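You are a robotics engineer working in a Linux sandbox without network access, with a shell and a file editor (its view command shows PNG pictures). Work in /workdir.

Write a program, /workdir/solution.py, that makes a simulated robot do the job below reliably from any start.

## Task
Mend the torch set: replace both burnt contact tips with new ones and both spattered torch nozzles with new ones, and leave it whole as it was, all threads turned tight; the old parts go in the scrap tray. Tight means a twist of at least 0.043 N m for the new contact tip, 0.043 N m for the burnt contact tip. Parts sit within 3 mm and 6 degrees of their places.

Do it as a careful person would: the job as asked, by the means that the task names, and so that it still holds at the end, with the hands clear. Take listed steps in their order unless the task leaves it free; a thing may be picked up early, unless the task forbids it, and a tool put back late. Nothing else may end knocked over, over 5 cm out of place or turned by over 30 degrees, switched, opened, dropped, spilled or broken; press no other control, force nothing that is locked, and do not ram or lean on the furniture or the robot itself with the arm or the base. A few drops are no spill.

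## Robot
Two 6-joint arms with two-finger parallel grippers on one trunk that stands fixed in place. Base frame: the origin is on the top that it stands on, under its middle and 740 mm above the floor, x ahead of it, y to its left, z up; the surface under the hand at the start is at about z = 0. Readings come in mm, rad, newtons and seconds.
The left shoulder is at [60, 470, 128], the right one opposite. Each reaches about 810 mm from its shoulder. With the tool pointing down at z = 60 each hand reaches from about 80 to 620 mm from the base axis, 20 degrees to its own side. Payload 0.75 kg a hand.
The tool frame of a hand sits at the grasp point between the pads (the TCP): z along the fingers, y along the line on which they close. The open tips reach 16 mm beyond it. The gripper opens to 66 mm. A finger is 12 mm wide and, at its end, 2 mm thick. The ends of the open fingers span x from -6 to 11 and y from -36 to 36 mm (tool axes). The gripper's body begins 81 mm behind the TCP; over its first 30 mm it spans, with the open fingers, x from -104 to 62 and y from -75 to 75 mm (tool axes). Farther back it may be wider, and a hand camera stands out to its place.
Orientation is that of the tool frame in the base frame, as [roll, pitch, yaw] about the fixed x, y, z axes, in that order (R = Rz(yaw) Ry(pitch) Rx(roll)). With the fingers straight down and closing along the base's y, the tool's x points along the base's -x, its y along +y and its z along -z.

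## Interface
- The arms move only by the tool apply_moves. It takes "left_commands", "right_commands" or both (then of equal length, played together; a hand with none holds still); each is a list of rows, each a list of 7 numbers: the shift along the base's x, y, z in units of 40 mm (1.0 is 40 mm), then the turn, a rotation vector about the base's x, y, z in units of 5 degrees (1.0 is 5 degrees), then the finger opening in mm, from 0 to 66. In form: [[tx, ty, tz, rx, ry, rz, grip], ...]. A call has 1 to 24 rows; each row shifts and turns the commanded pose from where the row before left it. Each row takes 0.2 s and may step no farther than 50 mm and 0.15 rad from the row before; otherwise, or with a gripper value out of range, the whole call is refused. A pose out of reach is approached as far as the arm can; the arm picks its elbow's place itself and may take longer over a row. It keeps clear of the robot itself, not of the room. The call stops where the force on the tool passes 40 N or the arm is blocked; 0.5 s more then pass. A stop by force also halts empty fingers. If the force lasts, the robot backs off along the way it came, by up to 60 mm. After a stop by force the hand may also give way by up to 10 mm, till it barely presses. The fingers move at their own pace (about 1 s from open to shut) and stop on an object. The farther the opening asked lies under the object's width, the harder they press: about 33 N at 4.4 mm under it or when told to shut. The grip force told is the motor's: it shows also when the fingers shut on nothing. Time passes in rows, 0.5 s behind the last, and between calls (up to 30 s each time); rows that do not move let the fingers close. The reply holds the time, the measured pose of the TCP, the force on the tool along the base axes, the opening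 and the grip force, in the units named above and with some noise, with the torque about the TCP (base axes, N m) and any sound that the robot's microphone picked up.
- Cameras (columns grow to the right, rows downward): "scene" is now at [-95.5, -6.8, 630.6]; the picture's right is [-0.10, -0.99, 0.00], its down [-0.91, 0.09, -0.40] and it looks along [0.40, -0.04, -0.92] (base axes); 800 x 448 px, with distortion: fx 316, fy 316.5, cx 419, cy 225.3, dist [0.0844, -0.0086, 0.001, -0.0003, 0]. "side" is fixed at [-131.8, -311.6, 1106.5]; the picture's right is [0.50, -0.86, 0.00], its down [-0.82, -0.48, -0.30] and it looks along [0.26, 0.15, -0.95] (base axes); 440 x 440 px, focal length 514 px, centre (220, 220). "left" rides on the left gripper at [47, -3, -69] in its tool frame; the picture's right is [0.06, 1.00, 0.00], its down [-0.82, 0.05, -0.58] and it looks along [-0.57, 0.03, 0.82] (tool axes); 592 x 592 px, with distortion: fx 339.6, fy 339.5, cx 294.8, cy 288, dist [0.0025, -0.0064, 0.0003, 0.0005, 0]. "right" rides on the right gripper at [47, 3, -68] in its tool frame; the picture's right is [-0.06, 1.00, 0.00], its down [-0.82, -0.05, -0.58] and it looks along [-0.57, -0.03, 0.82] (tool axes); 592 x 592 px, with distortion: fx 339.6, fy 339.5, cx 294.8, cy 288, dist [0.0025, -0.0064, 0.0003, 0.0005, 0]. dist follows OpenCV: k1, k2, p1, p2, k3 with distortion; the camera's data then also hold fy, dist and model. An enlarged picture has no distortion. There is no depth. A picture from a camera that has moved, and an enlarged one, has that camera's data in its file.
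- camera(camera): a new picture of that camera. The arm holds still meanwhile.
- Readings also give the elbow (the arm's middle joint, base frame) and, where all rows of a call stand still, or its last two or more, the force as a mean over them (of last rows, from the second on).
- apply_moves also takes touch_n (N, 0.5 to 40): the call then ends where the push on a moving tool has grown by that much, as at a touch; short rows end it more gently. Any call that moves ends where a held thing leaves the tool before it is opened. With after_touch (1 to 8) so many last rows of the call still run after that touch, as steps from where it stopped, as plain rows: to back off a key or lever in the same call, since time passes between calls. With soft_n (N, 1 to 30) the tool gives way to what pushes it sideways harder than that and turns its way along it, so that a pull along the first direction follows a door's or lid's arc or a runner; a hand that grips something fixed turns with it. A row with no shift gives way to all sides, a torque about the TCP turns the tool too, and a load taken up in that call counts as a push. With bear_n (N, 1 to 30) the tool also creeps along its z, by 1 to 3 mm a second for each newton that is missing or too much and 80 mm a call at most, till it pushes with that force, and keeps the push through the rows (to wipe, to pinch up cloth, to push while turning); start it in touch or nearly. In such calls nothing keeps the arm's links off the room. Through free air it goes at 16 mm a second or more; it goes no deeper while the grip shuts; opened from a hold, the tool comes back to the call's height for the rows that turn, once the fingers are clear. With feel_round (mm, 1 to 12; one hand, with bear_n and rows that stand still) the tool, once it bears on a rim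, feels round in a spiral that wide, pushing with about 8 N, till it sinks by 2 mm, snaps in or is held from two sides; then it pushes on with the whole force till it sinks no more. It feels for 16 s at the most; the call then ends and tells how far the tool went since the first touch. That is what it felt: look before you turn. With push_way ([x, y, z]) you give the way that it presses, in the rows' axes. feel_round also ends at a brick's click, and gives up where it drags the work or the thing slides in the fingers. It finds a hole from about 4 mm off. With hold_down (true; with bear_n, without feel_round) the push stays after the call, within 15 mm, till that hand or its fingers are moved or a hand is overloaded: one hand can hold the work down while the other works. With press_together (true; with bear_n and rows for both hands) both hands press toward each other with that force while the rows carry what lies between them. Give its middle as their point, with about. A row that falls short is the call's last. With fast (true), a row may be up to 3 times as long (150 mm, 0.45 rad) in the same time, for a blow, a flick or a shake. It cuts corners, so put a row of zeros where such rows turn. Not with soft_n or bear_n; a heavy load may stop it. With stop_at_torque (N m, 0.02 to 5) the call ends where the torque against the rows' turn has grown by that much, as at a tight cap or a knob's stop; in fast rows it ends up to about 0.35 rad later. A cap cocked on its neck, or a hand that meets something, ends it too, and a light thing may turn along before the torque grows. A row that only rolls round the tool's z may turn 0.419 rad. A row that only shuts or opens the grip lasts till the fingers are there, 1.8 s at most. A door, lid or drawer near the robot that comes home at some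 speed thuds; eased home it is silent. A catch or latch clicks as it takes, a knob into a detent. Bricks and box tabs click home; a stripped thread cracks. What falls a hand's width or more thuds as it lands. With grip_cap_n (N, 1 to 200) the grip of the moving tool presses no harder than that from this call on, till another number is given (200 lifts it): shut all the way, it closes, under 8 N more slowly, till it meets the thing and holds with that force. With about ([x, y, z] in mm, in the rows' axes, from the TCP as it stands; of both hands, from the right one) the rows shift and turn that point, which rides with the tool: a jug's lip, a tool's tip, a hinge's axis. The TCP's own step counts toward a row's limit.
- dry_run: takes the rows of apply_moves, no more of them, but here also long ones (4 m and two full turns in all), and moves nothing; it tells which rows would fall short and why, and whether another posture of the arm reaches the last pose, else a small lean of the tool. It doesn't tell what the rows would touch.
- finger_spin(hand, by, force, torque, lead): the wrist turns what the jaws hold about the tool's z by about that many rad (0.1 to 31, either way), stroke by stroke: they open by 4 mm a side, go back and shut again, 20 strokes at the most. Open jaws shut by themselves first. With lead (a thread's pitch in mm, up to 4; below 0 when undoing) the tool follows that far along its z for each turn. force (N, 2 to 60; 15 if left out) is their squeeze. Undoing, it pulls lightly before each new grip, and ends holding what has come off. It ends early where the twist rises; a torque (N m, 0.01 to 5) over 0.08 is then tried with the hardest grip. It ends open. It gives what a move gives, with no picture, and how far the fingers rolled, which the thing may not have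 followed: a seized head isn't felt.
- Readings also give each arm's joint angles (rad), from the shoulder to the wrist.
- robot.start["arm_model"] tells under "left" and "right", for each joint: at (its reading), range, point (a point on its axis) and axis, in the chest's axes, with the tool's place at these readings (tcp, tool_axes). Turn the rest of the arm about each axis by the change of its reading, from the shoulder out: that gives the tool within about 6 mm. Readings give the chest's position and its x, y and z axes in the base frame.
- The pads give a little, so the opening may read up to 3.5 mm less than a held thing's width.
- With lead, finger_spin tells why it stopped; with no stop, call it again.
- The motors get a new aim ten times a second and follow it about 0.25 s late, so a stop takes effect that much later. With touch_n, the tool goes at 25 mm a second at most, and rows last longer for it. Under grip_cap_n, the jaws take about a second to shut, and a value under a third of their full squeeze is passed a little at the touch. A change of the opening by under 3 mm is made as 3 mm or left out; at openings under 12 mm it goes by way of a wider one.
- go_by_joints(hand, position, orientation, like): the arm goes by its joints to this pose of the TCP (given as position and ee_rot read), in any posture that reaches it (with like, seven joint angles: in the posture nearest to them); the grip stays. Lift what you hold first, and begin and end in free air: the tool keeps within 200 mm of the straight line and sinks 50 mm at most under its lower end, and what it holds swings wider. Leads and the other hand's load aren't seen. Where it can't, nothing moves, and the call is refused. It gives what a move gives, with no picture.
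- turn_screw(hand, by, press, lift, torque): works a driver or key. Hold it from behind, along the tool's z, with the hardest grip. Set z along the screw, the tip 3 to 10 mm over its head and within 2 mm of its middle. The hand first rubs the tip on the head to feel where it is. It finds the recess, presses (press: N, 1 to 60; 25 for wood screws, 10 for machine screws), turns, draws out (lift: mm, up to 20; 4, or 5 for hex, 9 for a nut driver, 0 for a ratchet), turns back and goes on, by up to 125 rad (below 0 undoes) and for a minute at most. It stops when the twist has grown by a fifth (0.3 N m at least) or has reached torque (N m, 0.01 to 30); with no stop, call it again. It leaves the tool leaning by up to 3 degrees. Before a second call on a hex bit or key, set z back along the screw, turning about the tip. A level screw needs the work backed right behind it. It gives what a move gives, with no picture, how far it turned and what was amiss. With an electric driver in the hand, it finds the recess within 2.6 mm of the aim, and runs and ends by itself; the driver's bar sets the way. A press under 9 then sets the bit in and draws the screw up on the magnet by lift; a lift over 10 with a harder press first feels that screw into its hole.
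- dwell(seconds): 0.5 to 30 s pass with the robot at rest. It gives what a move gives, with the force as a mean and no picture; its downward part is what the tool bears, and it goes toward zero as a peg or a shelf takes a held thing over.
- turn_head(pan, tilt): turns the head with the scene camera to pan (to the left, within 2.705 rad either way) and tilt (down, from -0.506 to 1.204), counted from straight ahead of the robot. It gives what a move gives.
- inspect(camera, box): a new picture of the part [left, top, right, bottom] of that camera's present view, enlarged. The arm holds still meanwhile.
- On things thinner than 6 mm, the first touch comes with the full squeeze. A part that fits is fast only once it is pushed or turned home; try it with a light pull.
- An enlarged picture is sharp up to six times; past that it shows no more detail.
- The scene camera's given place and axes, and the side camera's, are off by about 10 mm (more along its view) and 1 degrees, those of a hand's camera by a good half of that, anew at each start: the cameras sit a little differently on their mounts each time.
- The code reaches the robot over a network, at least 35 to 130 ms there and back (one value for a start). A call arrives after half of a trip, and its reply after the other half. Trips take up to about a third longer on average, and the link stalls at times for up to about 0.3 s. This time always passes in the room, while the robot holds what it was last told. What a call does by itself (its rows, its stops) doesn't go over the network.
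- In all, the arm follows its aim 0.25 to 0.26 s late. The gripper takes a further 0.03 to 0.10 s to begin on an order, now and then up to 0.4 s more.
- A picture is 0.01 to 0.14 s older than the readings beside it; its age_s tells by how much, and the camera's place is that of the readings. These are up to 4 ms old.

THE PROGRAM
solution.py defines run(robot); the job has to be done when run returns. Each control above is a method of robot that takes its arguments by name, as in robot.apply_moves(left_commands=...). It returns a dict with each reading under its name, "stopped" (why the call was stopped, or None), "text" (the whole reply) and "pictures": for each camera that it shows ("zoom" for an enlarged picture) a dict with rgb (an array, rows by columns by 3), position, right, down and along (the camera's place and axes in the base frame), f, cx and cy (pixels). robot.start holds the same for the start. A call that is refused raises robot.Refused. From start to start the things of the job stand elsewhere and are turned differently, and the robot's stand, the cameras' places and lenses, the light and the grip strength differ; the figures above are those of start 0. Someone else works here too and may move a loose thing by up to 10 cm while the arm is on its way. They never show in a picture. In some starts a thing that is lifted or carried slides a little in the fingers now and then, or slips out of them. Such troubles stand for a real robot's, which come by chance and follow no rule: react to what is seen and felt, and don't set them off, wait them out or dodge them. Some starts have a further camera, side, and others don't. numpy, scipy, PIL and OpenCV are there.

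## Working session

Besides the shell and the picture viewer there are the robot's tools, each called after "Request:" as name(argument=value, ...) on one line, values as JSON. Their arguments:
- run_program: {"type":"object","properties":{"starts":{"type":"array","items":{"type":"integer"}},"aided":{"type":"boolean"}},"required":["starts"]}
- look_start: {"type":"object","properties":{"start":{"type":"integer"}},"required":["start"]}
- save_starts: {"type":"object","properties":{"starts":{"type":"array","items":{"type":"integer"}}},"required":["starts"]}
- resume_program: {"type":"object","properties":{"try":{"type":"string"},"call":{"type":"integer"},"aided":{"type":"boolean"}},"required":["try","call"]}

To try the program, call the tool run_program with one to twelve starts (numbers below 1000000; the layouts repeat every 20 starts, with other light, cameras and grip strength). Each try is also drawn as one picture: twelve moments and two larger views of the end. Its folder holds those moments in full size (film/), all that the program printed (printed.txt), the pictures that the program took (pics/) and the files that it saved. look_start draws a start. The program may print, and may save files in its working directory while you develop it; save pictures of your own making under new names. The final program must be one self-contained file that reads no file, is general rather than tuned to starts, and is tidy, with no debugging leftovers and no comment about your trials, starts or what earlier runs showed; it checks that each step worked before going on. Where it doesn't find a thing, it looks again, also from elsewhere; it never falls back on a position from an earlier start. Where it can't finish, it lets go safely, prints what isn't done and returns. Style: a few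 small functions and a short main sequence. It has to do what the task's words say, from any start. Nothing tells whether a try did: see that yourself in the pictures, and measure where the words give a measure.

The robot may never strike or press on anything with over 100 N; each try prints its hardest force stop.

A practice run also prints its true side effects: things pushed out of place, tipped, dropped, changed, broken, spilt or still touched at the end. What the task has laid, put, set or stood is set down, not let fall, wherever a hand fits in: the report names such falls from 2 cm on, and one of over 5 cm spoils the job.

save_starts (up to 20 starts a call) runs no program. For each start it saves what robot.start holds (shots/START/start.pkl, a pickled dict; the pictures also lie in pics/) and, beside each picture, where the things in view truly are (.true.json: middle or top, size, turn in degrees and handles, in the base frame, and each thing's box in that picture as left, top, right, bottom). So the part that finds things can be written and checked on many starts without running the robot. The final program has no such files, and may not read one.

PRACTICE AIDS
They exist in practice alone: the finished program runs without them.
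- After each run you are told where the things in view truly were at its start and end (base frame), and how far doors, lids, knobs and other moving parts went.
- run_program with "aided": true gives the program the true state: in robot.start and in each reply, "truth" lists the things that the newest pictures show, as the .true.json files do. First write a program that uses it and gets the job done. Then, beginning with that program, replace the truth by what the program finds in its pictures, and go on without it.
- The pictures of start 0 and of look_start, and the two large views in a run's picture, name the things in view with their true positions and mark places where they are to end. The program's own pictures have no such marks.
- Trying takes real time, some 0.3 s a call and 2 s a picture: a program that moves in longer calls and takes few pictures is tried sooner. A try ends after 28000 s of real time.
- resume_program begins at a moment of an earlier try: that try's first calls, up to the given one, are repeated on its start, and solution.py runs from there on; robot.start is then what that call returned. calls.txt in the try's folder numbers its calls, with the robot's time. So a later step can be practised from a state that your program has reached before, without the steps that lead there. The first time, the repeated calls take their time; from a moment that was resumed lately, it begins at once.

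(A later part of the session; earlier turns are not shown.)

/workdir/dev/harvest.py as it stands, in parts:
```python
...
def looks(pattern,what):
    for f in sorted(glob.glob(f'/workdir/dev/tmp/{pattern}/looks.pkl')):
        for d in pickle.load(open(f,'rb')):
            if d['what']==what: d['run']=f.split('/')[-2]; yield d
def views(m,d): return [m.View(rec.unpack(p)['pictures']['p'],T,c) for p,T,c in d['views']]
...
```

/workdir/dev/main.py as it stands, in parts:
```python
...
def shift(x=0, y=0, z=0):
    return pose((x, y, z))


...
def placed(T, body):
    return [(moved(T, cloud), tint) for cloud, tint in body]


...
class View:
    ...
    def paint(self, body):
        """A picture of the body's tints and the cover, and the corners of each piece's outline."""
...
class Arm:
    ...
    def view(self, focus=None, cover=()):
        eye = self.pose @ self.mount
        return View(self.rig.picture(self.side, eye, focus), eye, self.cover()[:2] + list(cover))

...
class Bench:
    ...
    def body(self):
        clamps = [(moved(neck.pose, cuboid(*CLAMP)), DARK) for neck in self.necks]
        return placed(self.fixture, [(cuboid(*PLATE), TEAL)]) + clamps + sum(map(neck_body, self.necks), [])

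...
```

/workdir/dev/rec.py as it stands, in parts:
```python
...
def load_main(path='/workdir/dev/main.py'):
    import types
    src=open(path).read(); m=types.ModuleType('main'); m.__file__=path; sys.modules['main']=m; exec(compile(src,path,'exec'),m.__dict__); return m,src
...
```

```bash
cd /workdir/dev; cat p4_bench.py
```

```text
# ---------------------------------------------------------------- the bench

Neck = namedtuple('Neck', 'side pose parts')


def ball(centre, radius):
    return cuboid(np.subtract(centre, radius), np.add(centre, radius), 2 * radius)


def neck_body(neck):
    return placed(neck.pose, NECK) + [piece for part in neck.parts for piece in placed(part.pose, part.body[-1:])]


class Bench:
    """What is known of the things on the table, and the two arms that work there."""

    def __init__(self, robot):
        self.rig = Rig(robot)
        self.arms = {side: Arm(self.rig, side) for side in ('left', 'right')}
        self.eye = self.fixture = self.tray = self.holder = self.leaflet = None
        self.necks, self.loose, self.scrap = [], [], []

    def other(self, arm):
        return self.arms['left' if arm.side == 'right' else 'right']

    def set_fixture(self, T):
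        self.fixture, self.necks = T, []
        for y in (-75, 75):
            at = T @ shift(y=y)
            parts = [Part(kind, kind.old, at @ shift(z=kind.home)) for kind in (TIP, NOZZLE)]
            self.necks.append(Neck('left' if at[1, 3] > T[1, 3] else 'right', at, parts))
        self.necks.sort(key=lambda neck: neck.side)

    def body(self):
        clamps = [(moved(neck.pose, cuboid(*CLAMP)), DARK) for neck in self.necks]
        return placed(self.fixture, [(cuboid(*PLATE), TEAL)]) + clamps + sum(map(neck_body, self.necks), [])

    def supports(self):
        """The flat things that a part may lie on, as (pose, corners)."""
        things = [(np.eye(4), TABLE), (self.fixture, PLATE), (self.holder, HOLDER), (self.tray, TRAY_FLOOR)]
        return [(T, corners) for T, corners in things if T is not None]

    def support_height(self, point):
        return max(high[2] for T, (low, high) in self.supports()
                   if distance(block(T, low, high), np.r_[point[:2], 0]) < 1)

    def things(self, without=None):
        """Solids round all that stands on the table."""
        base = pose(np.mean([arm.error[6:] for arm in self.arms.values()], 0))
        solids = [(base @ T, half, radius) for T, half, radius in ROBOT_SOLIDS]
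        solids += [block(T, *corners) for T, corners in self.supports()[1:] if T is not self.tray]
        solids += [part_solid(part) for part in self.loose + sum((neck.parts for neck in self.necks), [])
                   if part is not without]
        for neck in self.necks:
            solids += [block(neck.pose, *CLAMP), *rods(neck.pose, NECK_RODS)]
        if self.tray is not None:
            solids += [block(self.tray @ turned('z', 90 * k), (91, -95, 0), TRAY[1]) for k in range(4)]
            solids += [part_solid(part._replace(pose=self.tray @ part.pose)) for part in self.scrap]
        if self.holder is not None:
            solids += rods(self.holder, HOLDER_PEGS)
        if self.leaflet is not None:
            foot, width = self.leaflet
            solids.append(block(foot @ turned('y', 19), (-5, -width - 10, 0), (200, width + 10, 290)))
        return solids

    def solids(self, arm, without=None):
        """All that the arm has to keep clear of."""
        return self.things(without) + [block(np.eye(4), *TABLE)] + self.other(arm).solids()

    def travel(self, arm, goal):
        arm.travel(goal, self.solids(arm))

    def park(self, *arms):
        for arm in arms or self.arms.values():
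            goal = shift(260, -470 * arm.sign, 335) @ aimed(180, 90)
            if apart(arm.pose, goal) > 60:
                self.travel(arm, goal)

    def best(self, arm, goals):
        """The one of the tool poses goals with the most room."""
        room = arm.rate(np.array(goals), self.solids(arm), 66, False)
        if room.max() < -4:
            raise Trouble(f'the {arm.side} arm has no room there')
        return goals[room.argmax()]

    def scene(self, focus=None, cover=()):
        cover = [cloud for arm in self.arms.values() for cloud in arm.cover()] + list(cover)
        return View(self.rig.picture('scene', self.eye, focus), self.eye, cover)

    def locate(self):
        """Finds the fixture, and corrects the head camera's pose so that the fixture stands level on the table."""
        self.park()
        for pan in (0, -0.5, 0.5):
            self.rig.call('turn_head', pan=pan, tilt=1.2)
            picture = self.rig.picture('scene')
            self.eye = stated_pose(picture)
            for plate in islice(patches(View(picture, self.eye), TEAL, (258, 88), 11, 0.3), 2):
                self.set_fixture(np.eye(4))
                guess = plate @ turned('z', 90) @ shift(z=-11)
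                view = self.scene(moved(guess, cuboid((-60, -145, 0), (60, 145, 170))))
                T, share = fit_either_way([view], self.body(), guess, (8, 8, 15, 1, 1, 5), 'z')
                if share > 0.5:
                    centre = pose(self.eye[:3, 3])
                    level = centre @ twist([0, 0, 0, *np.cross(T[:3, 2], (0, 0, 1))]) @ inv(centre)
                    level = shift(z=-(level @ T)[2, 3]) @ level
                    self.eye = level @ self.eye
                    return self.set_fixture(level @ T)
        self.fixture, self.necks = None, []
        raise Trouble('the torch fixture is not in sight')

    def sight(self, arm):
        """Corrects the arm's pose by a picture of the fixture from its hand."""
        T, rough = arm.pose, len(arm.sightings) < 3
        view = arm.view(cover=self.other(arm).cover())
        seen, share = fit([view], placed(inv(T), self.body()), T, np.repeat((9, 3) if rough else (3, 1), 3))
        if share < 0.5:
            raise Trouble(f'the {arm.side} hand does not see the fixture')
        arm.learn(T @ inv(seen) @ T)

    def calibrate(self, arm):
        """Finds where the hand camera sits from the fingers in its picture, then the arm's error."""
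        own, far = sorted(self.necks, key=lambda neck: neck.side != arm.side)
        arm.sightings = []
        arm.open(66)
        for neck, height, azimuth, pitch in ((own, 250, -150, 90), (own, 290, 115, 22), (far, 275, 85, 50)):
            at = pose(neck.pose[:3, 3] + (0, 0, height))
            self.travel(arm, self.best(arm, [at @ aimed(azimuth * arm.sign + d, pitch) for d in (0, -15, 15)]))
            if arm.mount is None:
                picture = self.rig.picture(arm.side)
                view = View(picture, inv(arm.pose) @ stated_pose(picture))
                fingers = [(cloud, DARK) for cloud in finger(arm.reading('width'), FINGER_END, FINGER_MIDDLE)]
                roots = [(cloud, OTHER) for cloud in finger(arm.reading('width'), FINGER_MIDDLE, FINGER_ROOT)]
                T, share = fit([view], fingers + roots, np.eye(4), (7, 7, 7, 0.6, 0.6, 0.6))
                if share < 0.4:
                    raise Trouble(f'the {arm.side} hand does not see its fingers')
                arm.mount = inv(T) @ view.T
            self.sight(arm)
        self.park(arm)

    def viewpoint(self, arm, target, elevations, span, azimuth):
        """A tool pose whose camera looks at target from span away, unhindered and as near to azimuth as may be."""
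        solids, turns = self.solids(arm), np.arange(-180, 180, 20)
        goals, scores = [], []
        for offset, elevation in product(turns, elevations):
            ray = target - np.outer(np.linspace(45, span, 25), aimed(azimuth + offset, elevation)[:3, 2])
            goals.append(pose(ray[-1]) @ aimed(azimuth + offset, elevation - 15) @ pose(-arm.mount[:3, 3]))
            scores.append(min(clearance(solids, ray), 20) - abs(offset) / 20)
        room = arm.rate(np.array(goals), solids, 66, False)
        if room.max() < 5:
            raise Trouble(f'the {arm.side} hand finds no place to look from')
        return goals[np.argmax(np.where(room >= 5, room + scores, -1000))]

    def find_box(self, view, tint, corners, last):
        """The level pose of a box, turned as near as its symmetry allows to the pose last; or None."""
        size = np.subtract(corners[1], corners[0])
        for guess in islice(patches(view, tint, size[:2], 0.7 * size[2], 0.3), 2):
            T, share = fit([view], [(cuboid(*corners), tint)], guess @ shift(z=-guess[2, 3]), (8, 8, 0, 0, 0, 6))
            if share > 0.4:
                return min((T @ turned('z', a) for a in range(0, 360, 90 if size[0] == size[1] else 180)),
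                           key=lambda option: angle(option, last))

    def find_tray(self, view):
        self.tray = self.find_box(view, YELLOW, TRAY, np.eye(4) if self.tray is None else self.tray)

    def hiding(self):
        """Clouds round the things that hide parts or could be taken for them."""
        clouds = [cloud for cloud, _ in self.body()[1:]]
        clouds += [moved(neck.pose, lathe((13, 40), (13, 100))) for neck in self.necks]
        if self.tray is not None:
            clouds += [moved(self.tray, part_points(part)) for part in self.scrap]
        if self.leaflet is not None:
            foot, width = self.leaflet
            clouds.append(moved(foot @ turned('y', 19), cuboid((0, -width, 15), (1, width, 290), 300)))
        return clouds

    def find_parts(self, look, wanted):
        """Adds to the loose parts those of wanted, a list of (kind, body, count), that look(focus, cover) shows."""
        view = look(None, self.hiding())
        for kind, body, count in wanted:
            view.cover += [part_points(part) for part in self.loose]
            for spot in islice(patches(view, body[-1][1], (kind.length, 2 * kind.radius), kind.radius + 3, 0.2), 7):
                centre = np.r_[spot[:2, 3], self.support_height(spot[:3, 3]) + kind.radius]
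                taken = [part_solid(part) for part in self.loose]
                taken += [block(self.tray, *TRAY)] if body is kind.old and self.tray is not None else []
                if len(self.lying(body)) >= count or any(distance(solid, centre) < 0 for solid in taken):
                    continue
                guess = along(pose(centre, spot[:3, :3]) @ turned('y', 90))
                T, share = fit_either_way([look(ball(centre, 45), self.hiding())], body, guess, (5, 3, 6, 6, 10, 0))
                if share > 0.65:
                    self.loose.append(self.rested(Part(kind, body, along(T)), view.T))

    def rested(self, part, eye):
        """The part, moved along the line of sight until it lies on what is under it."""
        ray = part.pose[:3, 3] - eye[:3, 3]
        slides = pose(np.outer(np.linspace(-20, 20, 81), ray / norm(ray)))
        gaps = clearance([block(T, *corners) for T, corners in self.supports()], moved(slides, part_points(part)))
        return part._replace(pose=slides[np.argmax(gaps < -0.5)] @ part.pose)

    def lying(self, body):
        return [part for part in self.loose if part.body is body]

    def survey(self):
        """Looks over the table from the head, with the arms out of the way."""
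        self.park()
        view = self.scene()
        self.find_tray(view)
        self.holder = self.find_box(view, WHITE, HOLDER, turned('z', 90))
        self.leaflet, self.loose = find_leaflet(view), []
        fitted = [part.body for neck in self.necks for part in neck.parts]
        wanted = [(kind, kind.new, 2 - sum(body is kind.new for body in fitted)) for kind in (NOZZLE, TIP)]
        self.find_parts(self.scene, wanted)

    def search(self, kind, body):
        """The loose parts with this body; if the head shows none, the hands look over the table."""
        x, y = self.fixture[:2, 3]
        if not self.lying(body):
            self.park()
            self.find_parts(self.scene, [(kind, body, 1)])
        for side, *target in (('right', x + 90, y - 40), ('left', x + 60, y + 60), ('right', 40, -150),
                              ('right', 300, -380), ('left', 40, 150), ('left', 300, 380)):
            if not self.lying(body):
                arm = self.arms[side]
                self.travel(arm, self.viewpoint(arm, np.r_[target, 0], (60, 80, 100), 330, 90 * arm.sign))
                self.find_parts(arm.view, [(kind, body, 1)])
                self.park(arm)
        return self.lying(body)

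    def steadied(self, view, neck, part):
        """The view, with its camera shifted so that the neck under the part is just where the picture shows it."""
        at = pose(neck.pose[:3, 3], view.T[:3, :3])
        view.cover.append(part_points(part))
        seen, share = fit([view], placed(inv(at), neck_body(neck)), at, (2.5, 2.5, 1, 0, 0, 0))
        view.cover.pop()
        if share > 0.4:
            view.T = at @ inv(seen) @ view.T
        return view

    def check(self, neck, kind, body):
        """Looks from the head whether such a part is the uppermost on the neck, and notes how high it stands."""
        self.park()
        neck.parts[:] = [part for part in neck.parts if part.kind is not kind]
        part = Part(kind, body, neck.pose @ shift(z=kind.home + 2))
        view = self.steadied(self.scene(ball(part.pose[:3, 3], 55)), neck._replace(parts=[]), part)
        view.cover.append(moved(neck.pose, lathe((9, 137), (9, 143))) if kind is TIP else np.zeros((0, 3)))
        T, share = fit([view], body[-1:], part.pose, (0.4, 0.4, 6, 1, 1, 0))
        if share > 0.55:
            neck.parts.append(part._replace(pose=neck.pose @ shift(z=T[2, 3])))
        return share > 0.55
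```

```bash
cd /workdir/dev; cat p5_job.py
```

```text
# ---------------------------------------------------------------- handling parts

# A grasp is the tool's pose in the part's frame as the fingers shut (tool) and once the part has
# swung into line with the pads (held). Its cost counts against the room that it leaves.
Grasp = namedtuple('Grasp', 'tool held width opening cost')
Plan = namedtuple('Plan', 'room arm part grasp')
NO_PLAN = Plan(-1000, None, None, None)
DIRECT_SKEWS, RELAY_SKEWS = (0, -15, 15, -30, 30), (0, -20, 20, -40, 40, 90)
RIGHT_YS, MIDDLE_YS = range(-340, -100, 20), range(-40, 120, 20)


def pinch(pitch, flip, depth):
    """The tool, in a part's frame, coming from +y with its pads on the part and its tips depth past the axis."""
    return aimed(-90, pitch) @ turned('z', flip) @ shift(x=-3.3, z=depth - FINGER_END[0])


def standing_grasps(kind):
    tools = [shift(z=3) @ turned('z', spin) @ pinch(pitch, flip, kind.depth + 3)
             for spin, pitch, flip in product(range(0, 360, 20), (89, 70, 55, 40), (0, 180))]
    return [Grasp(tool, tool, 2 * kind.radius, 2 * kind.radius + 16, 0) for tool in tools]


def lying_grasps(kind, pitches, skews):
    """Grasps across a lying part, askew to it, or by its ends (skew 90), that just clear what it lies on."""
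    grasps = []
    for pitch, flip, skew, roll, offset, spare in product(pitches, (0, 180), skews, kind.rolls, kind.offsets, (10, 5)):
        swing, width = (0, kind.length) if skew == 90 else (np.radians(abs(skew)), 2 * kind.radius)
        opening = min(width / np.cos(swing) + 14 * np.tan(swing) + spare, 66)
        start = turned('z', roll) @ pinch(pitch, flip, 0)
        depth = (moved(start, np.vstack(finger(opening, FINGER_END)))[:, 1].min() + kind.depth) / -start[1, 2]
        tool, held = (turned('y', degrees) @ start @ shift(z=depth) for degrees in (skew, 0))
        cost = 1.5 * (spare < 8) + 2 * swing + abs(roll) / 25 + abs(offset) / 30 + abs(pitch) / 90
        if depth > 2 and skew != 90:
            grasps.append(Grasp(shift(z=offset) @ tool, shift(z=offset) @ held, width, opening, cost))
        elif depth > 2 and roll == 0 and offset == kind.offsets[0]:
            grasps.append(Grasp(tool, tool, width, opening, cost + 0.5))
    return grasps


def spun(T, step=30):
    return np.array([pose(T[:3, 3]) @ turned('z', spin) @ pose(R=T[:3, :3]) for spin in range(0, 360, step)])


def resting(bench, kind, spots, upright=True):
    """Poses for a part, lying and upright, on those of the spots that are farthest from other things."""
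    solids = bench.things()
    spots = [np.r_[spot[:2], bench.support_height(spot)] for spot in spots]
    spots.sort(key=lambda spot: -clearance(solids, ball(spot + (0, 0, 5), 1)))
    ways = [shift(z=kind.radius) @ turned('x', 90), shift(z=kind.length / 2)][:1 + upright]
    return np.vstack([spun(pose(spot) @ way) for spot in spots[:4] for way in ways])


def tray_places(bench, kind):
    if bench.tray is None:
        raise Trouble('the scrap tray is not in sight')
    return resting(bench, kind, moved(bench.tray, np.array(list(product((-45, 0, 45), (-45, 0, 45), [0])))))


def table_places(bench, kind, ys, upright=False):
    return resting(bench, kind, np.array(list(product(range(60, 340, 20), ys, [0]))), upright)


def plan(bench, arms, parts, grasps, places):
    """The arm, part and grasp that leave the most room, both at the part and at one of the places."""
    best = NO_PLAN
    for arm, part in product(arms, parts):
        solids, taking = bench.solids(arm, part), -np.array([grasp.cost for grasp in grasps], float)
        for opening in {grasp.opening for grasp in grasps}:
            ks = [k for k, grasp in enumerate(grasps) if grasp.opening == opening]
            taking[ks] += arm.rate(part.pose @ [grasps[k].tool for k in ks], solids, opening)
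        for k in np.argsort(-taking)[:12]:
            if taking[k] > best.room + 0.1:
                room = min(taking[k], arm.rate(places @ grasps[k].held, solids, grasps[k].opening).max())
                best = max(best, Plan(room, arm, part, grasps[k]), key=lambda option: option.room)
    return best


def grab(bench, arm, part, grasp, lift):
    """From the pose behind the grasp: goes in, shuts and lifts the part."""
    goal = part.pose @ grasp.tool
    arm.open(grasp.opening)
    arm.settle(goal @ shift(z=-part.kind.depth - part.kind.radius - 5), 1.1)
    arm.glide(goal, 4)
    arm.shut(grasp.width)
    arm.glide(shift(z=lift) @ goal, 8)
    if arm.pose[2, 3] < goal[2, 3] + lift / 2 or not arm.holds(grasp.width):
        arm.glide(goal)
        raise Trouble(f'the {part.kind.name} does not come up')
    arm.load = part._replace(pose=inv(grasp.held))


def pick(bench, arm, part, grasp):
    """Picks up a loose part after a close look. Returns False if it lies otherwise than planned for."""
    arm.open(max(grasp.opening, 36))
    bench.travel(arm, part.pose @ grasp.tool @ BACK_OFF)
    bench.loose = [other for other in bench.loose if other is not part]
    view = arm.view(cover=bench.hiding() + [part_points(other) for other in bench.loose])
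    T, share = fit_either_way([view], part.body, part.pose, (5, 2.5, 5, 3, 6, 0))
    if share < 0.6:
        raise Trouble(f'the {part.kind.name} is no longer where it was')
    seen = part._replace(pose=along(T))
    if apart(seen.pose, part.pose) > 12 or angle(seen.pose, part.pose) > 0.3:
        bench.loose.append(seen)
        return False
    grab(bench, arm, seen, grasp, 30)
    return True


def best_place(bench, arm, places):
    tools = places @ inv(arm.load.pose)
    room = arm.rate(tools, bench.solids(arm), arm.reading('width') + 10)
    if room.max() < -4:
        raise Trouble(f'the {arm.side} arm has no room to put the {arm.load.kind.name} down')
    return places[room.argmax()]


def let_go(arm):
    arm.open(max(arm.reading('width') + 10, 20))
    arm.glide(arm.pose @ BACK_OFF, 8)


def set_down(arm, place):
    """Lowers the load to its place, lets go and returns it as it then stands."""
    part, goal = arm.load._replace(pose=place), place @ inv(arm.load.pose)
    arm.glide(shift(z=10) @ goal)
    arm.glide(shift(z=-0.5) @ goal, 4)
    let_go(arm)
    return part


def lay_aside(bench, arm, places):
    place = best_place(bench, arm, places)
    bench.travel(arm, shift(z=30) @ place @ inv(arm.load.pose))
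    bench.loose.append(set_down(arm, place))


def plan_relay(bench, parts, spots):
    """The best plan to lay one of the parts on a free spot, whichever way it is taken."""
    options = [plan(bench, bench.arms.values(), [part], lying_grasps(part.kind, range(-45, 46, 15), RELAY_SKEWS),
                    table_places(bench, part.kind, spots)) for part in parts]
    return max(options, key=lambda option: option.room, default=NO_PLAN)


def fetch(bench, arms, kind, body, places, ys):
    """Brings a loose part into one of the arms so that it can go to one of the places, and returns that arm.
    A part that lies badly for that, or else one that is in its way, is first laid on a free spot at one of the ys."""
    for _ in range(6):
        parts = bench.search(kind, body)
        if not parts:
            raise Trouble(f'no {kind.name} is to be found')
        direct = chosen = plan(bench, arms, parts, lying_grasps(kind, (0, 15, 30, 45), DIRECT_SKEWS), places)
        if direct.room < 1.5:
            relay = plan_relay(bench, parts, ys)
            chosen = relay if relay.room > direct.room + 1 else direct
        if chosen.room < 0:
            near = [other for other in bench.loose if any(0 < apart(other.pose, part.pose) < 70 for part in parts)]
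            chosen = max(chosen, plan_relay(bench, near, ys), key=lambda option: option.room)
        if chosen.room < -8:
            raise Trouble(f'no hand fits in at the {kind.name}')
        bench.park(bench.other(chosen.arm))
        if pick(bench, *chosen[1:]):
            if chosen is direct:
                return chosen.arm
            lay_aside(bench, chosen.arm, table_places(bench, chosen.part.kind, ys))
    raise Trouble(f'the {kind.name} cannot be taken the right way round')


def discard(bench, arm):
    """Sets the load down in the tray, after a look at whether the tray is still there."""
    for _ in range(3):
        place = best_place(bench, arm, tray_places(bench, arm.load.kind))
        bench.travel(arm, shift(z=60) @ place @ inv(arm.load.pose))
        T, share = fit([bench.scene()], [(cuboid(*TRAY), YELLOW)], bench.tray, (4, 4, 0, 0, 0, 2), False)
        if share > 0.4 and apart(T, bench.tray) < 8:
            return bench.scrap.append(set_down(arm, place)._replace(pose=inv(bench.tray) @ place))
        bench.park()
        bench.find_tray(bench.scene())
    raise Trouble('the scrap tray does not stay in its place')


# ---------------------------------------------------------------- working on a neck

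def watch(bench, arm, neck):
    """Measures where the load sits in the fingers, from the free hand and the head."""
    part = arm.load._replace(pose=arm.pose @ arm.load.pose)
    focus = np.vstack([ball(part.pose[:3, 3], part.kind.length / 2 + 8), ball(neck.pose[:3, 3] + (0, 0, 115), 22)])
    views = [bench.steadied(view, neck, part)
             for view in (bench.other(arm).view(focus, arm.cover()), bench.scene(focus))]
    T, share = fit(views, part.body, part.pose, (2.5, 2.5, 3, 5, 5, 0))
    if share < 0.5:
        raise Trouble(f'the {part.kind.name} cannot be seen in the fingers')
    arm.load = part._replace(pose=inv(arm.pose) @ T)
    return inv(neck.pose) @ T


def put_on(bench, arm, neck):
    """Lines the load up over the neck, lowers it until it rests there and lets go."""
    kind, helper = arm.load.kind, bench.other(arm)
    place = best_place(bench, arm, spun(neck.pose @ shift(z=kind.loose), 10))

    def tool_at(height):
        return shift(z=height - kind.loose) @ place @ inv(arm.load.pose)
    bench.travel(arm, tool_at(kind.entry + 18))
    facing = np.degrees(np.arctan2(*-arm.pose[1::-1, 2]))
    bench.travel(helper, bench.viewpoint(helper, neck.pose[:3, 3] + (0, 0, 150), (25, 35, 45), 230, facing))
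    bench.sight(helper)
    for _ in range(12):
        T = watch(bench, arm, neck)
        height, off = T[2, 3], norm((T @ shift(z=-kind.length / 2))[:2, 3])
        inside = height < kind.entry - 1.5 and norm(T[:2, 3]) < 3
        if inside and height < kind.loose + 6:
            break
        if inside or height < kind.entry + 6 and off < 0.9 and norm(T[:2, 2]) < 0.04:
            arm.glide(tool_at(kind.loose - 2.5), 3)
        else:
            arm.settle(tool_at(kind.entry + 3), 0.6, 6)
    else:
        raise Trouble(f'the {kind.name} does not go on the neck')
    neck.parts.append(arm.load._replace(pose=place))
    let_go(arm)
    bench.park(helper, arm)


def from_above(bench, neck, height, opening):
    """Brings the neck's own arm down round what stands on the neck. Returns the arm and its pose."""
    arm = bench.arms[neck.side]
    over = pose(neck.pose[:3, 3] + (0, 0, 225)) @ aimed(-160 * arm.sign, 90)
    arm.open(66)
    bench.travel(arm, over)
    bench.sight(arm)
    arm.open(opening)
    arm.settle(shift(z=-35) @ over, 2)
    return arm, shift(z=height - 225) @ over


def stroke(arm, goal, way, force, **options):
    """One turn of the tip by the wrist: clockwise for way 1. Returns whether it came to a stop."""
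    arm.roll(-2.75 * way - arm.aim[5])
    arm.settle(goal @ turn('z', arm.q[5] - arm.joints(goal)[5]), 1, 8)
    arm.shut(2 * TIP.radius, force)
    stopped = arm.roll(5.3 * way, **options)
    if stopped:
        arm.roll(0.2 * way, 0.05)
    arm.open(20)
    return bool(stopped)


def unscrew(bench, neck):
    arm, goal = from_above(bench, neck, 166, 20)
    for _ in range(4):
        stroke(arm, goal, -1, 200)
    let_go(arm)
    neck.parts[-1] = neck.parts[-1]._replace(pose=neck.pose @ shift(z=TIP.loose))


def tighten(bench, neck):
    """Turns the tip until two strokes in a row are stopped by the twist; the fingers' slip limits that twist."""
    arm, goal = from_above(bench, neck, 166, 20)
    stops = 0
    for _ in range(8):
        stops = stops + 1 if stroke(arm, goal, 1, 24, stop_at_torque=0.05) else 0
        if stops == 2:
            return let_go(arm)
    raise Trouble('the contact tip does not come tight')


def push_home(bench, neck):
    arm, goal = from_above(bench, neck, neck.parts[-1].pose[2, 3] + 8, 40)
    arm.settle(goal, 1.5, 8)
    arm.shut(2 * NOZZLE.radius)
    arm.follow(np.tile(arm.aim, (16, 1)), bear_n=22)
    let_go(arm)


# ---------------------------------------------------------------- the job

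def prepare(bench):
    bench.locate()
    bench.survey()
    for arm in bench.arms.values():
        bench.calibrate(arm)


def pull_off(bench, neck):
    """Takes the uppermost part off a neck into the left hand, which reaches the tray."""
    left, kind = bench.arms['left'], neck.parts[-1].kind
    if kind is TIP:
        unscrew(bench, neck)
        bench.park(bench.arms['right'])
    part = neck.parts[-1]
    room, _, _, grasp = plan(bench, [left], [part], standing_grasps(kind), tray_places(bench, kind))
    if room < -4:
        raise Trouble(f'no hand fits in at the old {kind.name}')
    left.open(66)
    bench.travel(left, part.pose @ grasp.tool @ BACK_OFF)
    bench.sight(left)
    grab(bench, left, part, grasp, kind.entry - kind.home + 20)
    neck.parts.pop()


def scrap(bench, neck, kind):
    """Brings a neck's old part into the tray, from the neck or from where it has slipped to."""
    left = bench.arms['left']
    on_neck = not left.load and bench.check(neck, kind, kind.old)
    bench.survey()
    if on_neck:
        pull_off(bench, neck)
    elif not left.load:
        if not bench.search(kind, kind.old):
            return print(f'An old {kind.name} has slipped. It is not on the table; it may be in the tray.')
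        fetch(bench, [left], kind, kind.old, tray_places(bench, kind), MIDDLE_YS)
    discard(bench, left)


def renew(bench, neck, kind):
    """Fits a new part to a neck and makes it fast."""
    if not bench.check(neck, kind, kind.new):
        bench.survey()
        places = spun(neck.pose @ shift(z=kind.loose), 15)
        put_on(bench, fetch(bench, bench.arms.values(), kind, kind.new, places, RIGHT_YS), neck)
    (tighten if kind is TIP else push_home)(bench, neck)
    if not bench.check(neck, kind, kind.new) or neck.parts[-1].pose[2, 3] > kind.home + 3.5:
        raise Trouble(f'the new {kind.name} is not home on its neck')


def recover(bench, keep_old):
    """Frees the hands after a trouble: a load is set on the table, and empty fingers open and draw back."""
    for arm in bench.arms.values():
        if not (arm.load and arm.reading('width') > 4):
            if arm.pose[2, 3] < 220 or arm.opening == 0:
                let_go(arm)
        elif arm.load.body is arm.load.kind.new or not keep_old:
            ys = RIGHT_YS if arm.side == 'right' else MIDDLE_YS
            lay_aside(bench, arm, table_places(bench, arm.load.kind, ys, not keep_old))


def attempt(bench, step, *arguments):
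    """Tries a step several times and tells whether it worked."""
    for tries in range(5):
        try:
            if tries:
                recover(bench, keep_old=True)
            step(bench, *arguments)
            return True
        except Trouble as trouble:
            print(f'{step.__name__}: {trouble}'[:110])
    return False


def withdraw(bench):
    recover(bench, keep_old=False)
    bench.park()


def run(robot):
    bench = Bench(robot)
    steps = [(step, side, kind) for step, kind in ((scrap, NOZZLE), (scrap, TIP), (renew, TIP), (renew, NOZZLE))
             for side in ('right', 'left')]
    if attempt(bench, prepare):
        while steps and attempt(bench, steps[0][0], bench.necks[steps[0][1] == 'right'], steps[0][2]):
            steps.pop(0)
    attempt(bench, withdraw)
    for step, side, kind in steps:
        print(f'Not done: {step.__name__} the {side} {kind.name}.')
```

```bash
cd /workdir/dev; cat rec.py harvest.py summ.py t22.py; ls /workdir; ls /workdir/tmp | head -30
```

```text
"""Development wrapper: records calls, logs the program's steps to log.txt, can replay an earlier try up to a call."""
import sys, pickle, time, traceback, functools, io, contextlib, os
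import numpy as np, cv2
np.set_printoptions(precision=1, suppress=True, linewidth=220)
class Done(BaseException): pass
def pack(reply):
    r=dict(reply)
    if r.get('pictures'):
        r['pictures']={k:{**p,'rgb':cv2.imencode('.png',np.asarray(p['rgb']),[cv2.IMWRITE_PNG_COMPRESSION,1])[1]} for k,p in r['pictures'].items()}
    return r
def unpack(reply):
    r=dict(reply)
    if r.get('pictures'):
        r['pictures']={k:{**p,'rgb':cv2.imdecode(p['rgb'],cv2.IMREAD_COLOR)} for k,p in r['pictures'].items()}
    return r
def read(folder):
    out=[]
    with open(folder+'/rec.pkl','rb') as f:
        while True:
            try: out.append(pickle.load(f))
            except Exception: return out
class Refused(Exception): pass
class Recorder:
    def __init__(s,robot,replay=None,upto=0,out='.'):
        s.robot=robot; s.n=0; s.Refused=robot.Refused if robot else Refused; s.old=read(replay) if replay else None; s.upto=upto
        s.start=unpack(s.old[0][2]) if replay else robot.start
        s.f=open(out+'/rec.pkl','wb') if robot else None; s.logf=open(out+'/log.txt','w'); s.t=0; s.truth={}; s.depth=0; s.last=s.start
        if s.f: pickle.dump(('start',{},pack(s.start)),s.f)
    def log(s,*a): print(s.n,f't{s.t:.0f}',' '*s.depth,*a,file=s.logf,flush=True)
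    def __getattr__(s,name):
        def call(**k):
            if s.old and s.n<s.upto:
                if s.n+1>=len(s.old): raise Done
                nm,kk,r=s.old[s.n+1]
                if nm!=name: s.log('DIVERGED',nm,name); raise Done
                s.n+=1
                if s.f: pickle.dump((nm,kk,r),s.f)
                if 'refused' in r: raise s.Refused(r['refused'])
                r=unpack(r)
            else:
                if not s.robot: raise Done
                try: r=getattr(s.robot,name)(**k)
                except s.Refused as e:
                    s.n+=1; pickle.dump((name,k,{'refused':str(e)}),s.f); s.log('REFUSED',name,e); raise
                s.n+=1; pickle.dump((name,k,pack(r)),s.f); s.f.flush()
            s.t=r.get('time',s.t); s.last=r
            if r.get('stopped'): s.log('STOP',r['stopped'][:200])
            for l in r.get('text','').split('\n'):
                if 'heard' in l or 'sound' in l or 'fell short' in l: s.log('TEXT',l[:150])
            return r
        return call
def dv(m,a,b):
    v=m.untwist(m.inv(a)@b); return np.r_[v[:3],np.degrees(v[3:])]
def instrument(m,R):
    def wrap(owner,name,show=None,enter=None):
        f=getattr(owner,name,None)
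        if f is None: return
        @functools.wraps(f)
        def g(*a,**k):
            if enter: R.log('>',name,enter(*a,**k)); R.depth+=1
            try: r=f(*a,**k)
            except m.Trouble as e:
                if not getattr(e,'seen',0): R.log('TROUBLE',name,e); e.seen=1
                raise
            finally:
                if enter: R.depth-=1
            if show:
                t=show(r,*a,**k)
                if t is not None: R.log(name,t)
            return r
        setattr(owner,name,g)
    P=lambda T:T[:3,3]
    wrap(m,'fit',lambda r,v,b,T,*a,**k:f'{r[1]:.2f} {dv(m,T,r[0])} at {P(r[0])}')
    wrap(m.Arm,'learn',lambda r,a,T:f'{a.side} err {a.error[:6]*1e3} {a.error[6:]} res {[round(float(m.apart(a.links(q)[2],T)),1) for q,T in a.sightings[-5:]]}')
    wrap(m.Arm,'glide',lambda r,a,T,*x,**k:f"{a.side[0]} {P(T)} miss {P(a.pose)-P(T)} {np.degrees(m.angle(a.pose,T)):.1f} dq {((a.q-a.joints(T))*1e3).round()} F {a.reading('contact_force')}")
    wrap(m.Arm,'roll',lambda r,a,x,*y,**k:f"{x:.1f} q6 {a.q[5]:.2f} p {P(a.pose)} Tz {a.reading('ft_torque')[2]} F {a.reading('contact_force')} w {a.reading('width')}")
    wrap(m.Arm,'shut',lambda r,a,*x,**k:f"w {a.reading('width')} f {a.reading('gripper_force')} p {P(a.pose)}")
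    wrap(m.Arm,'travel',None,lambda a,T,*x,**k:f'{a.side} {P(T)} z {T[:3,2].round(1)} q {a.joints(T)}')
    wrap(m,'plan',lambda r,*a,**k:'none' if r.arm is None else f'room {r.room:.1f} {r.arm.side} {P(r.part.pose)} toolz {(r.part.pose@r.grasp.tool)[:3,2]} w {r.grasp.width} o {r.grasp.opening:.0f} skew {np.degrees(m.angle(r.grasp.tool,r.grasp.held)):.0f} cost {r.grasp.cost:.1f}')
    wrap(m,'watch',lambda r,*a,**k:f'{P(r)} lean {np.degrees(r[:2,2])}')
    wrap(m.Bench,'check',lambda r,b,n,kind,body:f'{n.side} {kind.name} {"new" if body is kind.new else "old"} {r and round(n.parts[-1].pose[2,3],1)}')
    wrap(m.Bench,'survey',lambda r,b,*a,**k:f"tray {None if b.tray is None else P(b.tray)} holder {None if b.holder is None else P(b.holder)} leaflet {b.leaflet and P(b.leaflet[0])} "+' '.join(f'{p.kind.name[0]}{P(p.pose)}{p.pose[:3,2]}' for p in b.loose),lambda *a,**k:'')
    for n in('scrap','renew'): wrap(m,n,None,lambda b,neck,kind:f'{neck.side} {kind.name}')
    for n in('prepare','pick','grab','put_on','discard','lay_aside','unscrew','tighten','push_home','recover'): wrap(m,n,None,lambda *a,**k:'')
    for n in('locate','calibrate','search'): wrap(m.Bench,n,None,lambda *a,**k:'')
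def load_main(path='/workdir/dev/main.py'):
    import types
    src=open(path).read(); m=types.ModuleType('main'); m.__file__=path; sys.modules['main']=m; exec(compile(src,path,'exec'),m.__dict__); return m,src
def go(robot,entry=None,replay=None,upto=0,out='.',path='/workdir/dev/main.py'):
    m,src=load_main(path); R=Recorder(robot,replay,upto,out); instrument(m,R); t0=time.time()
    if robot: open(out+'/main_copy.py','w').write(src)
    try: (entry or (lambda m,R:m.run(R)))(m,R)
    except Done: pass
    except Exception as e:
        R.log(traceback.format_exc()); print('CRASH',repr(e)[:150])
    R.log('END real',round(time.time()-t0))
    return m,R
"""replays tries and stores the pictures and inputs of check / watch / pick looks"""
import rec,sys,pickle,glob,os,numpy as np
def harvest(folder):
    out=[]
    def entry(m,R):
        init=m.View.__init__; made=[]
        def vi(v,picture,T,cover=()):
            init(v,picture,T,cover); made.append((rec.pack({'pictures':{'p':picture}}),T,list(cover))); del made[:-2]
        m.View.__init__=vi
        P=lambda p:(p.kind.name,p.body is p.kind.new,p.pose)
        ck=m.Bench.check
        def check(b,neck,kind,body):
            r=ck(b,neck,kind,body); out.append(dict(what='check',n=R.n,views=made[-1:],neck=neck.pose,side=neck.side,kind=kind.name,new=body is kind.new,res=r,truth=R.last.get('truth'))); return r
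        m.Bench.check=check
        w=m.watch
        def watch(b,arm,neck):
            d=dict(what='watch',part=P(arm.load._replace(pose=arm.pose@arm.load.pose)),neck=neck.pose,parts=[P(p) for p in neck.parts],arm=arm.pose,res=None)
            try: d['res']=w(b,arm,neck); return d['res']
            finally: d.update(n=R.n,views=made[-2:],truth=R.last.get('truth')); out.append(d)
        m.watch=watch
        m.run(R)
    d='/workdir/dev/tmp/'+os.path.basename(folder); os.makedirs(d,exist_ok=True)
    import io,contextlib
    with contextlib.redirect_stdout(io.StringIO()): rec.go(None,entry,folder,10**6,d,folder+'/main_copy.py')
    pickle.dump(out,open(d+'/looks.pkl','wb'))
def looks(pattern,what):
    for f in sorted(glob.glob(f'/workdir/dev/tmp/{pattern}/looks.pkl')):
        for d in pickle.load(open(f,'rb')):
            if d['what']==what: d['run']=f.split('/')[-2]; yield d
def views(m,d): return [m.View(rec.unpack(p)['pictures']['p'],T,c) for p,T,c in d['views']]
def part(m,p):
    k=m.TIP if p[0]==m.TIP.name else m.NOZZLE; return m.Part(k,k.new if p[1] else k.old,p[2])
def draw(m,v,body,T,text='',size=240,pad=25):
    import cv2
    im=np.clip(255*(v.rgb/255)**.75,0,255).astype(np.uint8); uv=v.project(np.vstack([c for c,_ in m.placed(T,body)]))
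    lo=np.maximum(uv.min(0)-pad,0); hi=np.minimum(uv.max(0)+pad,im.shape[1::-1]); c=(lo+hi)/2; h=max(hi-lo)/2
    sc=size/(2*h); M=np.array([[sc,0,size/2-sc*c[0]],[0,sc,size/2-sc*c[1]]]); out=cv2.warpAffine(im,M,(size,size),flags=cv2.INTER_CUBIC)
    p,n,t=m.outline(v,body,T)
    for u in v.project(m.moved(T,p))@M[:,:2].T+M[:,2]: cv2.circle(out,tuple(np.int32(u+.5)),1,(0,255,0),-1)
    cv2.putText(out,text,(3,14),0,.45,(255,255,0),1); return out
if __name__=='__main__':
    for f in sys.argv[1:]: harvest(f)
import sys,re,glob,os
for f in sorted(glob.glob(f'/workdir/runs/{sys.argv[1]}_start*'),key=os.path.getmtime):
    L=open(f+'/log.txt').read().split('\n')
    print('==',f.split('/')[-1],L[-2][:40])
    for l in L:
        if re.search(r'TROUBLE|REFUSED|Traceback|Error|fell short|crack|thud',l) or ('STOP' in l and 'torque grew' not in l): print('  ',re.sub(' +',' ',l)[:150])
from harvest import *; import vis
m,_=rec.load_main(); ims=[]; seen=set()
for d in looks('016*','check'):
    key=(d['run'],d['side'])
    if d['kind']=='nozzle' and not d['new'] and key not in seen and d['run'][-2:] in('23','28','30','36'):
        seen.add(key); v,=views(m,d); T,s=m.fit([v],m.NOZZLE.old,d['neck']@m.shift(z=137),(.4,.4,6,1,1,0))
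        ims.append(draw(m,v,m.NOZZLE.old,T,f"{d['run'][-2:]} {d['side']} {s:.2f}"))
vis.save(vis.tile(ims,4))
dev
pics
runs
shots
solution.py
start0ls: cannot access '/workdir/tmp': No such file or directory
```

```bash
cd /workdir/dev; cat vis.py; OMP_NUM_THREADS=1 python t22.py; ls tmp; cat ../solution.py
```

```text
import numpy as np, pickle, cv2
from scipy.spatial.transform import Rotation as Rot
from scipy.optimize import least_squares
np.set_printoptions(precision=2,suppress=True,linewidth=200)
def load(run):
    import glob
    d=pickle.load(open(glob.glob(f'/workdir/runs/{run:03d}_*/log.pkl')[0],'rb'))
    return d['start'],{e['n']:e for e in d['log']}
def pic(e): return list(e['reply']['pictures'].values())[0]
def campose(p):
    U,_,V=np.linalg.svd(np.c_[p['right'],p['down'],p['along']]); return np.array(p['position']),U@V
def toolpose(st,h): return np.array(st[h+'_position']),Rot.from_euler('xyz',st[h+'_ee_rot']).as_matrix()
def K(p): return np.array([[p['f'],0,p['cx']],[0,p.get('fy',p['f']),p['cy']],[0,0,1.]])
def undist(p):
    return cv2.undistort(p['rgb'],K(p),np.array(p['dist'],float)) if 'dist' in p else p['rgb']
def proj(p,X,pose=None):
    c,R=pose or campose(p); q=(np.asarray(X,float)-c)@R; return q[...,:2]/q[...,2:]*[p['f'],p.get('fy',p['f'])]+[p['cx'],p['cy']]
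def ray(p,uv,pose=None):
    c,R=pose or campose(p); uv=np.asarray(uv,float); q=(uv-[p['cx'],p['cy']])/[p['f'],p.get('fy',p['f'])]
    return np.concatenate([q,np.ones(q.shape[:-1]+(1,))],-1)@R.T
def onz(p,uv,z,pose=None):
    c,R=pose or campose(p); d=ray(p,uv,pose); return c+d*((z-c[2])/d[...,2:])
def save(im,name='/workdir/dev/m.png'): cv2.imwrite(name,np.ascontiguousarray(im[...,::-1]))
def tile(ims,cols):
    h=max(i.shape[0] for i in ims);w=max(i.shape[1] for i in ims); rows=-(-len(ims)//cols)
    M=np.zeros((h*rows,w*cols,3),np.uint8)
    for k,i in enumerate(ims):
        if i.ndim==2: i=np.dstack([i]*3)
        M[h*(k//cols):h*(k//cols)+i.shape[0],w*(k%cols):w*(k%cols)+i.shape[1]]=i
    return M
def loads(run,start):
    d=pickle.load(open(f'/workdir/runs/{run:03d}_start{start}/log.pkl','rb'))
    return d['start'],{e['n']:e for e in d['log']}
def shots(log,cam=None):
    return [e for e in log.values() if e['name']=='camera' and (cam is None or e['args']['camera']==cam)]
016_start23
016_start24
016_start25
016_start28
016_start29
016_start30
016_start34
016_start35
016_start36
016_start37
016_start38
016_start39
D.pkl
glides.pkl
log.txt
import sys; sys.path.insert(0,'/workdir/dev')
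import rec
def run(robot): rec.go(robot)
```

View /workdir/dev/m.png

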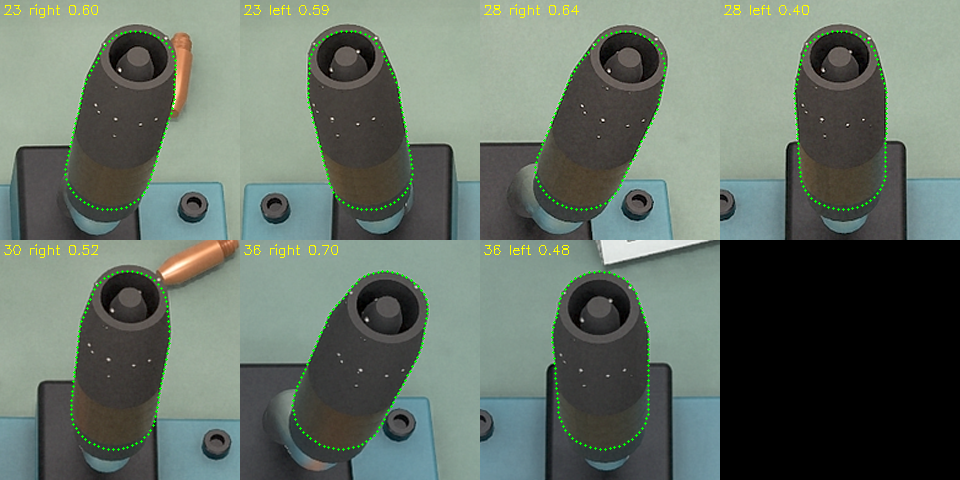

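```bash
cd /workdir/dev; cat > t24.py <<'E'
from harvest import *; import vis
m,_=rec.load_main()
def coverage(view, body, T):
    label = view.paint(m.placed(T, body))[0]
    return np.concatenate([view.tints[tint][label == tint] for _, tint in body]+[[0]]).mean()
from collections import defaultdict
res=defaultdict(list)
for d in looks('016*','check'):
    v,=views(m,d)
    tr=[t for t in (d['truth'] or [])]
    near=[(t['name'],t.get('middle',t.get('top'))) for t in tr if 'middle' in t and np.hypot(*(np.array(t['middle'][:2])-d['neck'][:2,3]))<25 and t['middle'][2]>120]
    what='+'.join(sorted(n for n,_ in near))
    for name,kind,body in(('oldN',m.NOZZLE,m.NOZZLE.old),('newN',m.NOZZLE,m.NOZZLE.new),('oldT',m.TIP,m.TIP.old),('newT',m.TIP,m.TIP.new)):
        if name[3]!=d['kind'].split()[-1][0].upper(): continue
        top=[(c[c[:,2]>0] if 0 else c,t) for c,t in body[-1:]]
        T,s=m.fit([v],top,d['neck']@m.shift(z=kind.home+2),(.4,.4,6,1,1,0))
        res[what,name].append((s,coverage(v,top,T),T[2,3]))
for k in sorted(res):
    a=np.array(res[k]); print(k,len(a),'share',a[:,0].min().round(2),a[:,0].max().round(2),'cov',a[:,1].min().round(2),a[:,1].max().round(2),'z',a[:,2].min().round(1),a[:,2].max().round(1))
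E
OMP_NUM_THREADS=1 python t24.py; grep -n "search" -A12 /workdir/runs/016_start28/log.txt | cut -c1-150 | head -40
```

```text
('', 'newN') 66 share 0.0 0.99 cov 0.2 0.97 z 124.4 137.6
('', 'newT') 29 share 0.11 1.0 cov 0.27 0.98 z 146.8 151.5
('', 'oldN') 66 share 0.11 0.72 cov 0.22 0.87 z 125.6 135.0
('', 'oldT') 29 share 0.0 1.0 cov 0.15 0.85 z 148.8 161.8
110:88 t105   > search 
111-90 t105    fit 0.00 [0. 0. 0. 0. 0. 0.] at [ 91.5 505.   12.5]
112-90 t105    fit 0.00 [ 0.  0.  0. -0. -0. -0.] at [ 91.5 505.   12.5]
113-91 t105    fit 0.10 [-8.8 -3.5 11.6 -2.9 10.2  0. ] at [  68.2 -505.8    9. ]
114-91 t105    fit 0.07 [  9.   -3.5 -10.9   3.3  13.4  -0. ] at [  68.8 -505.8    9. ]
115-92 t105    fit 0.29 [ 4.5  2.6  6.8 -1.7 -2.1 -0. ] at [297.8 535.   15.1]
116-92 t105    fit 0.29 [-4.8  2.2 -5.5 -0.1 -0.3  0. ] at [296.5 535.3  14.7]
117-93 t105    fit 0.25 [ 4.4  1.8  1.9 -2.9 -3.  -0. ] at [387.4 534.9  14.3]
118-93 t105    fit 0.25 [-5.3  0.9  4.5  2.2 -2.2  0. ] at [381.  535.8  13.4]
119-94 t105    fit 0.26 [-1.7 -0.4 19.4  2.2  1.2 -0. ] at [-100.6  440.3   12.1]
120-94 t105    fit 0.28 [  1.6  -0.5 -13.6  -0.   -0.4   0. ] at [-106.4  440.4   12. ]
121-95 t105    fit 0.24 [ 4.   2.   3.4 -1.1 -1.3 -0. ] at [439.9 534.5  14.5]
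122-95 t105    fit 0.25 [-4.9  0.9  3.1  3.  -2.9  0. ] at [433.4 535.4  13.4]
--
145:116 t133   > search 
146-116 t133   plan room 4.3 left [ 91.3 -99.2  16.9] toolz [-0.1 -0.1 -1. ] w 25.0 o 35 skew 0 cost 0.0
147-116 t133   > pick 
148-117 t136    > travel left [ 95.5 -94.8  68.4] z [-0.1 -0.1 -1. ] q [-1.4  0.7  1.  -0.1  1.3  0.9]
149-120 t142     REFUSED apply_moves row 4 steps farther than a row can; nothing moved
150-120 t142     TROUBLE glide apply_moves was refused: row 4 steps farther than a row can; nothing moved
151-120 t142  > recover 
152-122 t145   glide l [103.2 -89.8 234.2] miss [-1.7 13.2 -2.3] 0.6 dq [  0. -69. 121.   4. -62.   6.] F [-0.5, 3.7, -1.8]
153-122 t145  > scrap left nozzle
154-122 t145   > travel left [260. 470. 335.] z [-0.  0. -1.] q [ 0.  -0.4  1.6  0.   2.  -0. ]
155-125 t152    glide l [260. 470. 335.] miss [-1.   0.3  0.5] 0.1 dq [ 1. -3.  1.  1.  1.  2.] F [0.7, -0.2, -0.2]
156-126 t152   fit 0.21 [-2.1  1.5  0.   0.   0.  -0. ] at [193.4  10.8  -0.5]
157-126 t152   fit 0.42 [ 0.1 -0.5 -3.2  0.  -0.3  0. ] at [194.8   8.2 133.8]
--
171:132 t152   > search 
172-134 t152    fit 0.00 [0. 0. 0. 0. 0. 0.] at [ 91.5 505.   12.5]
173-134 t152    fit 0.00 [ 0.  0.  0. -0. -0. -0.] at [ 91.5 505.   12.5]
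174-135 t152    fit 0.10 [-8.8 -3.5 11.6 -3.  10.2  0. ] at [  68.1 -505.8    9. ]
175-135 t152    fit 0.07 [  9.   -3.5 -10.8   3.7   9.7  -0. ] at [  69.  -505.8    9. ]
176-136 t152    fit 0.32 [ 4.5  2.5  6.7 -1.2 -1.5 -0. ] at [297.7 535.   15. ]
177-136 t152    fit 0.30 [-4.7  2.4 -5.5  1.2 -1.4  0. ] at [296.5 535.2  14.9]
178-137 t152    fit 0.25 [ 4.1  2.4  5.8 -2.2 -2.4 -0. ] at [365.8 534.6  14.9]
179-137 t152    fit 0.26 [-5.   1.4  1.5  3.3 -3.1  0. ] at [358.5 535.5  13.9]
180-138 t152    fit 0.26 [-1.6 -0.5 11.9  2.2  1.1  0. ] at [-100.6  440.4   12. ]
181-138 t152    fit 0.34 [  1.9  -0.1 -11.9  -3.9   2.3  -0. ] at [-100.6  440.1   12.4]
182-139 t152    fit 0.25 [ 4.   2.1  3.6 -3.  -3.  -0. ] at [416.1 534.5  14.6]
```

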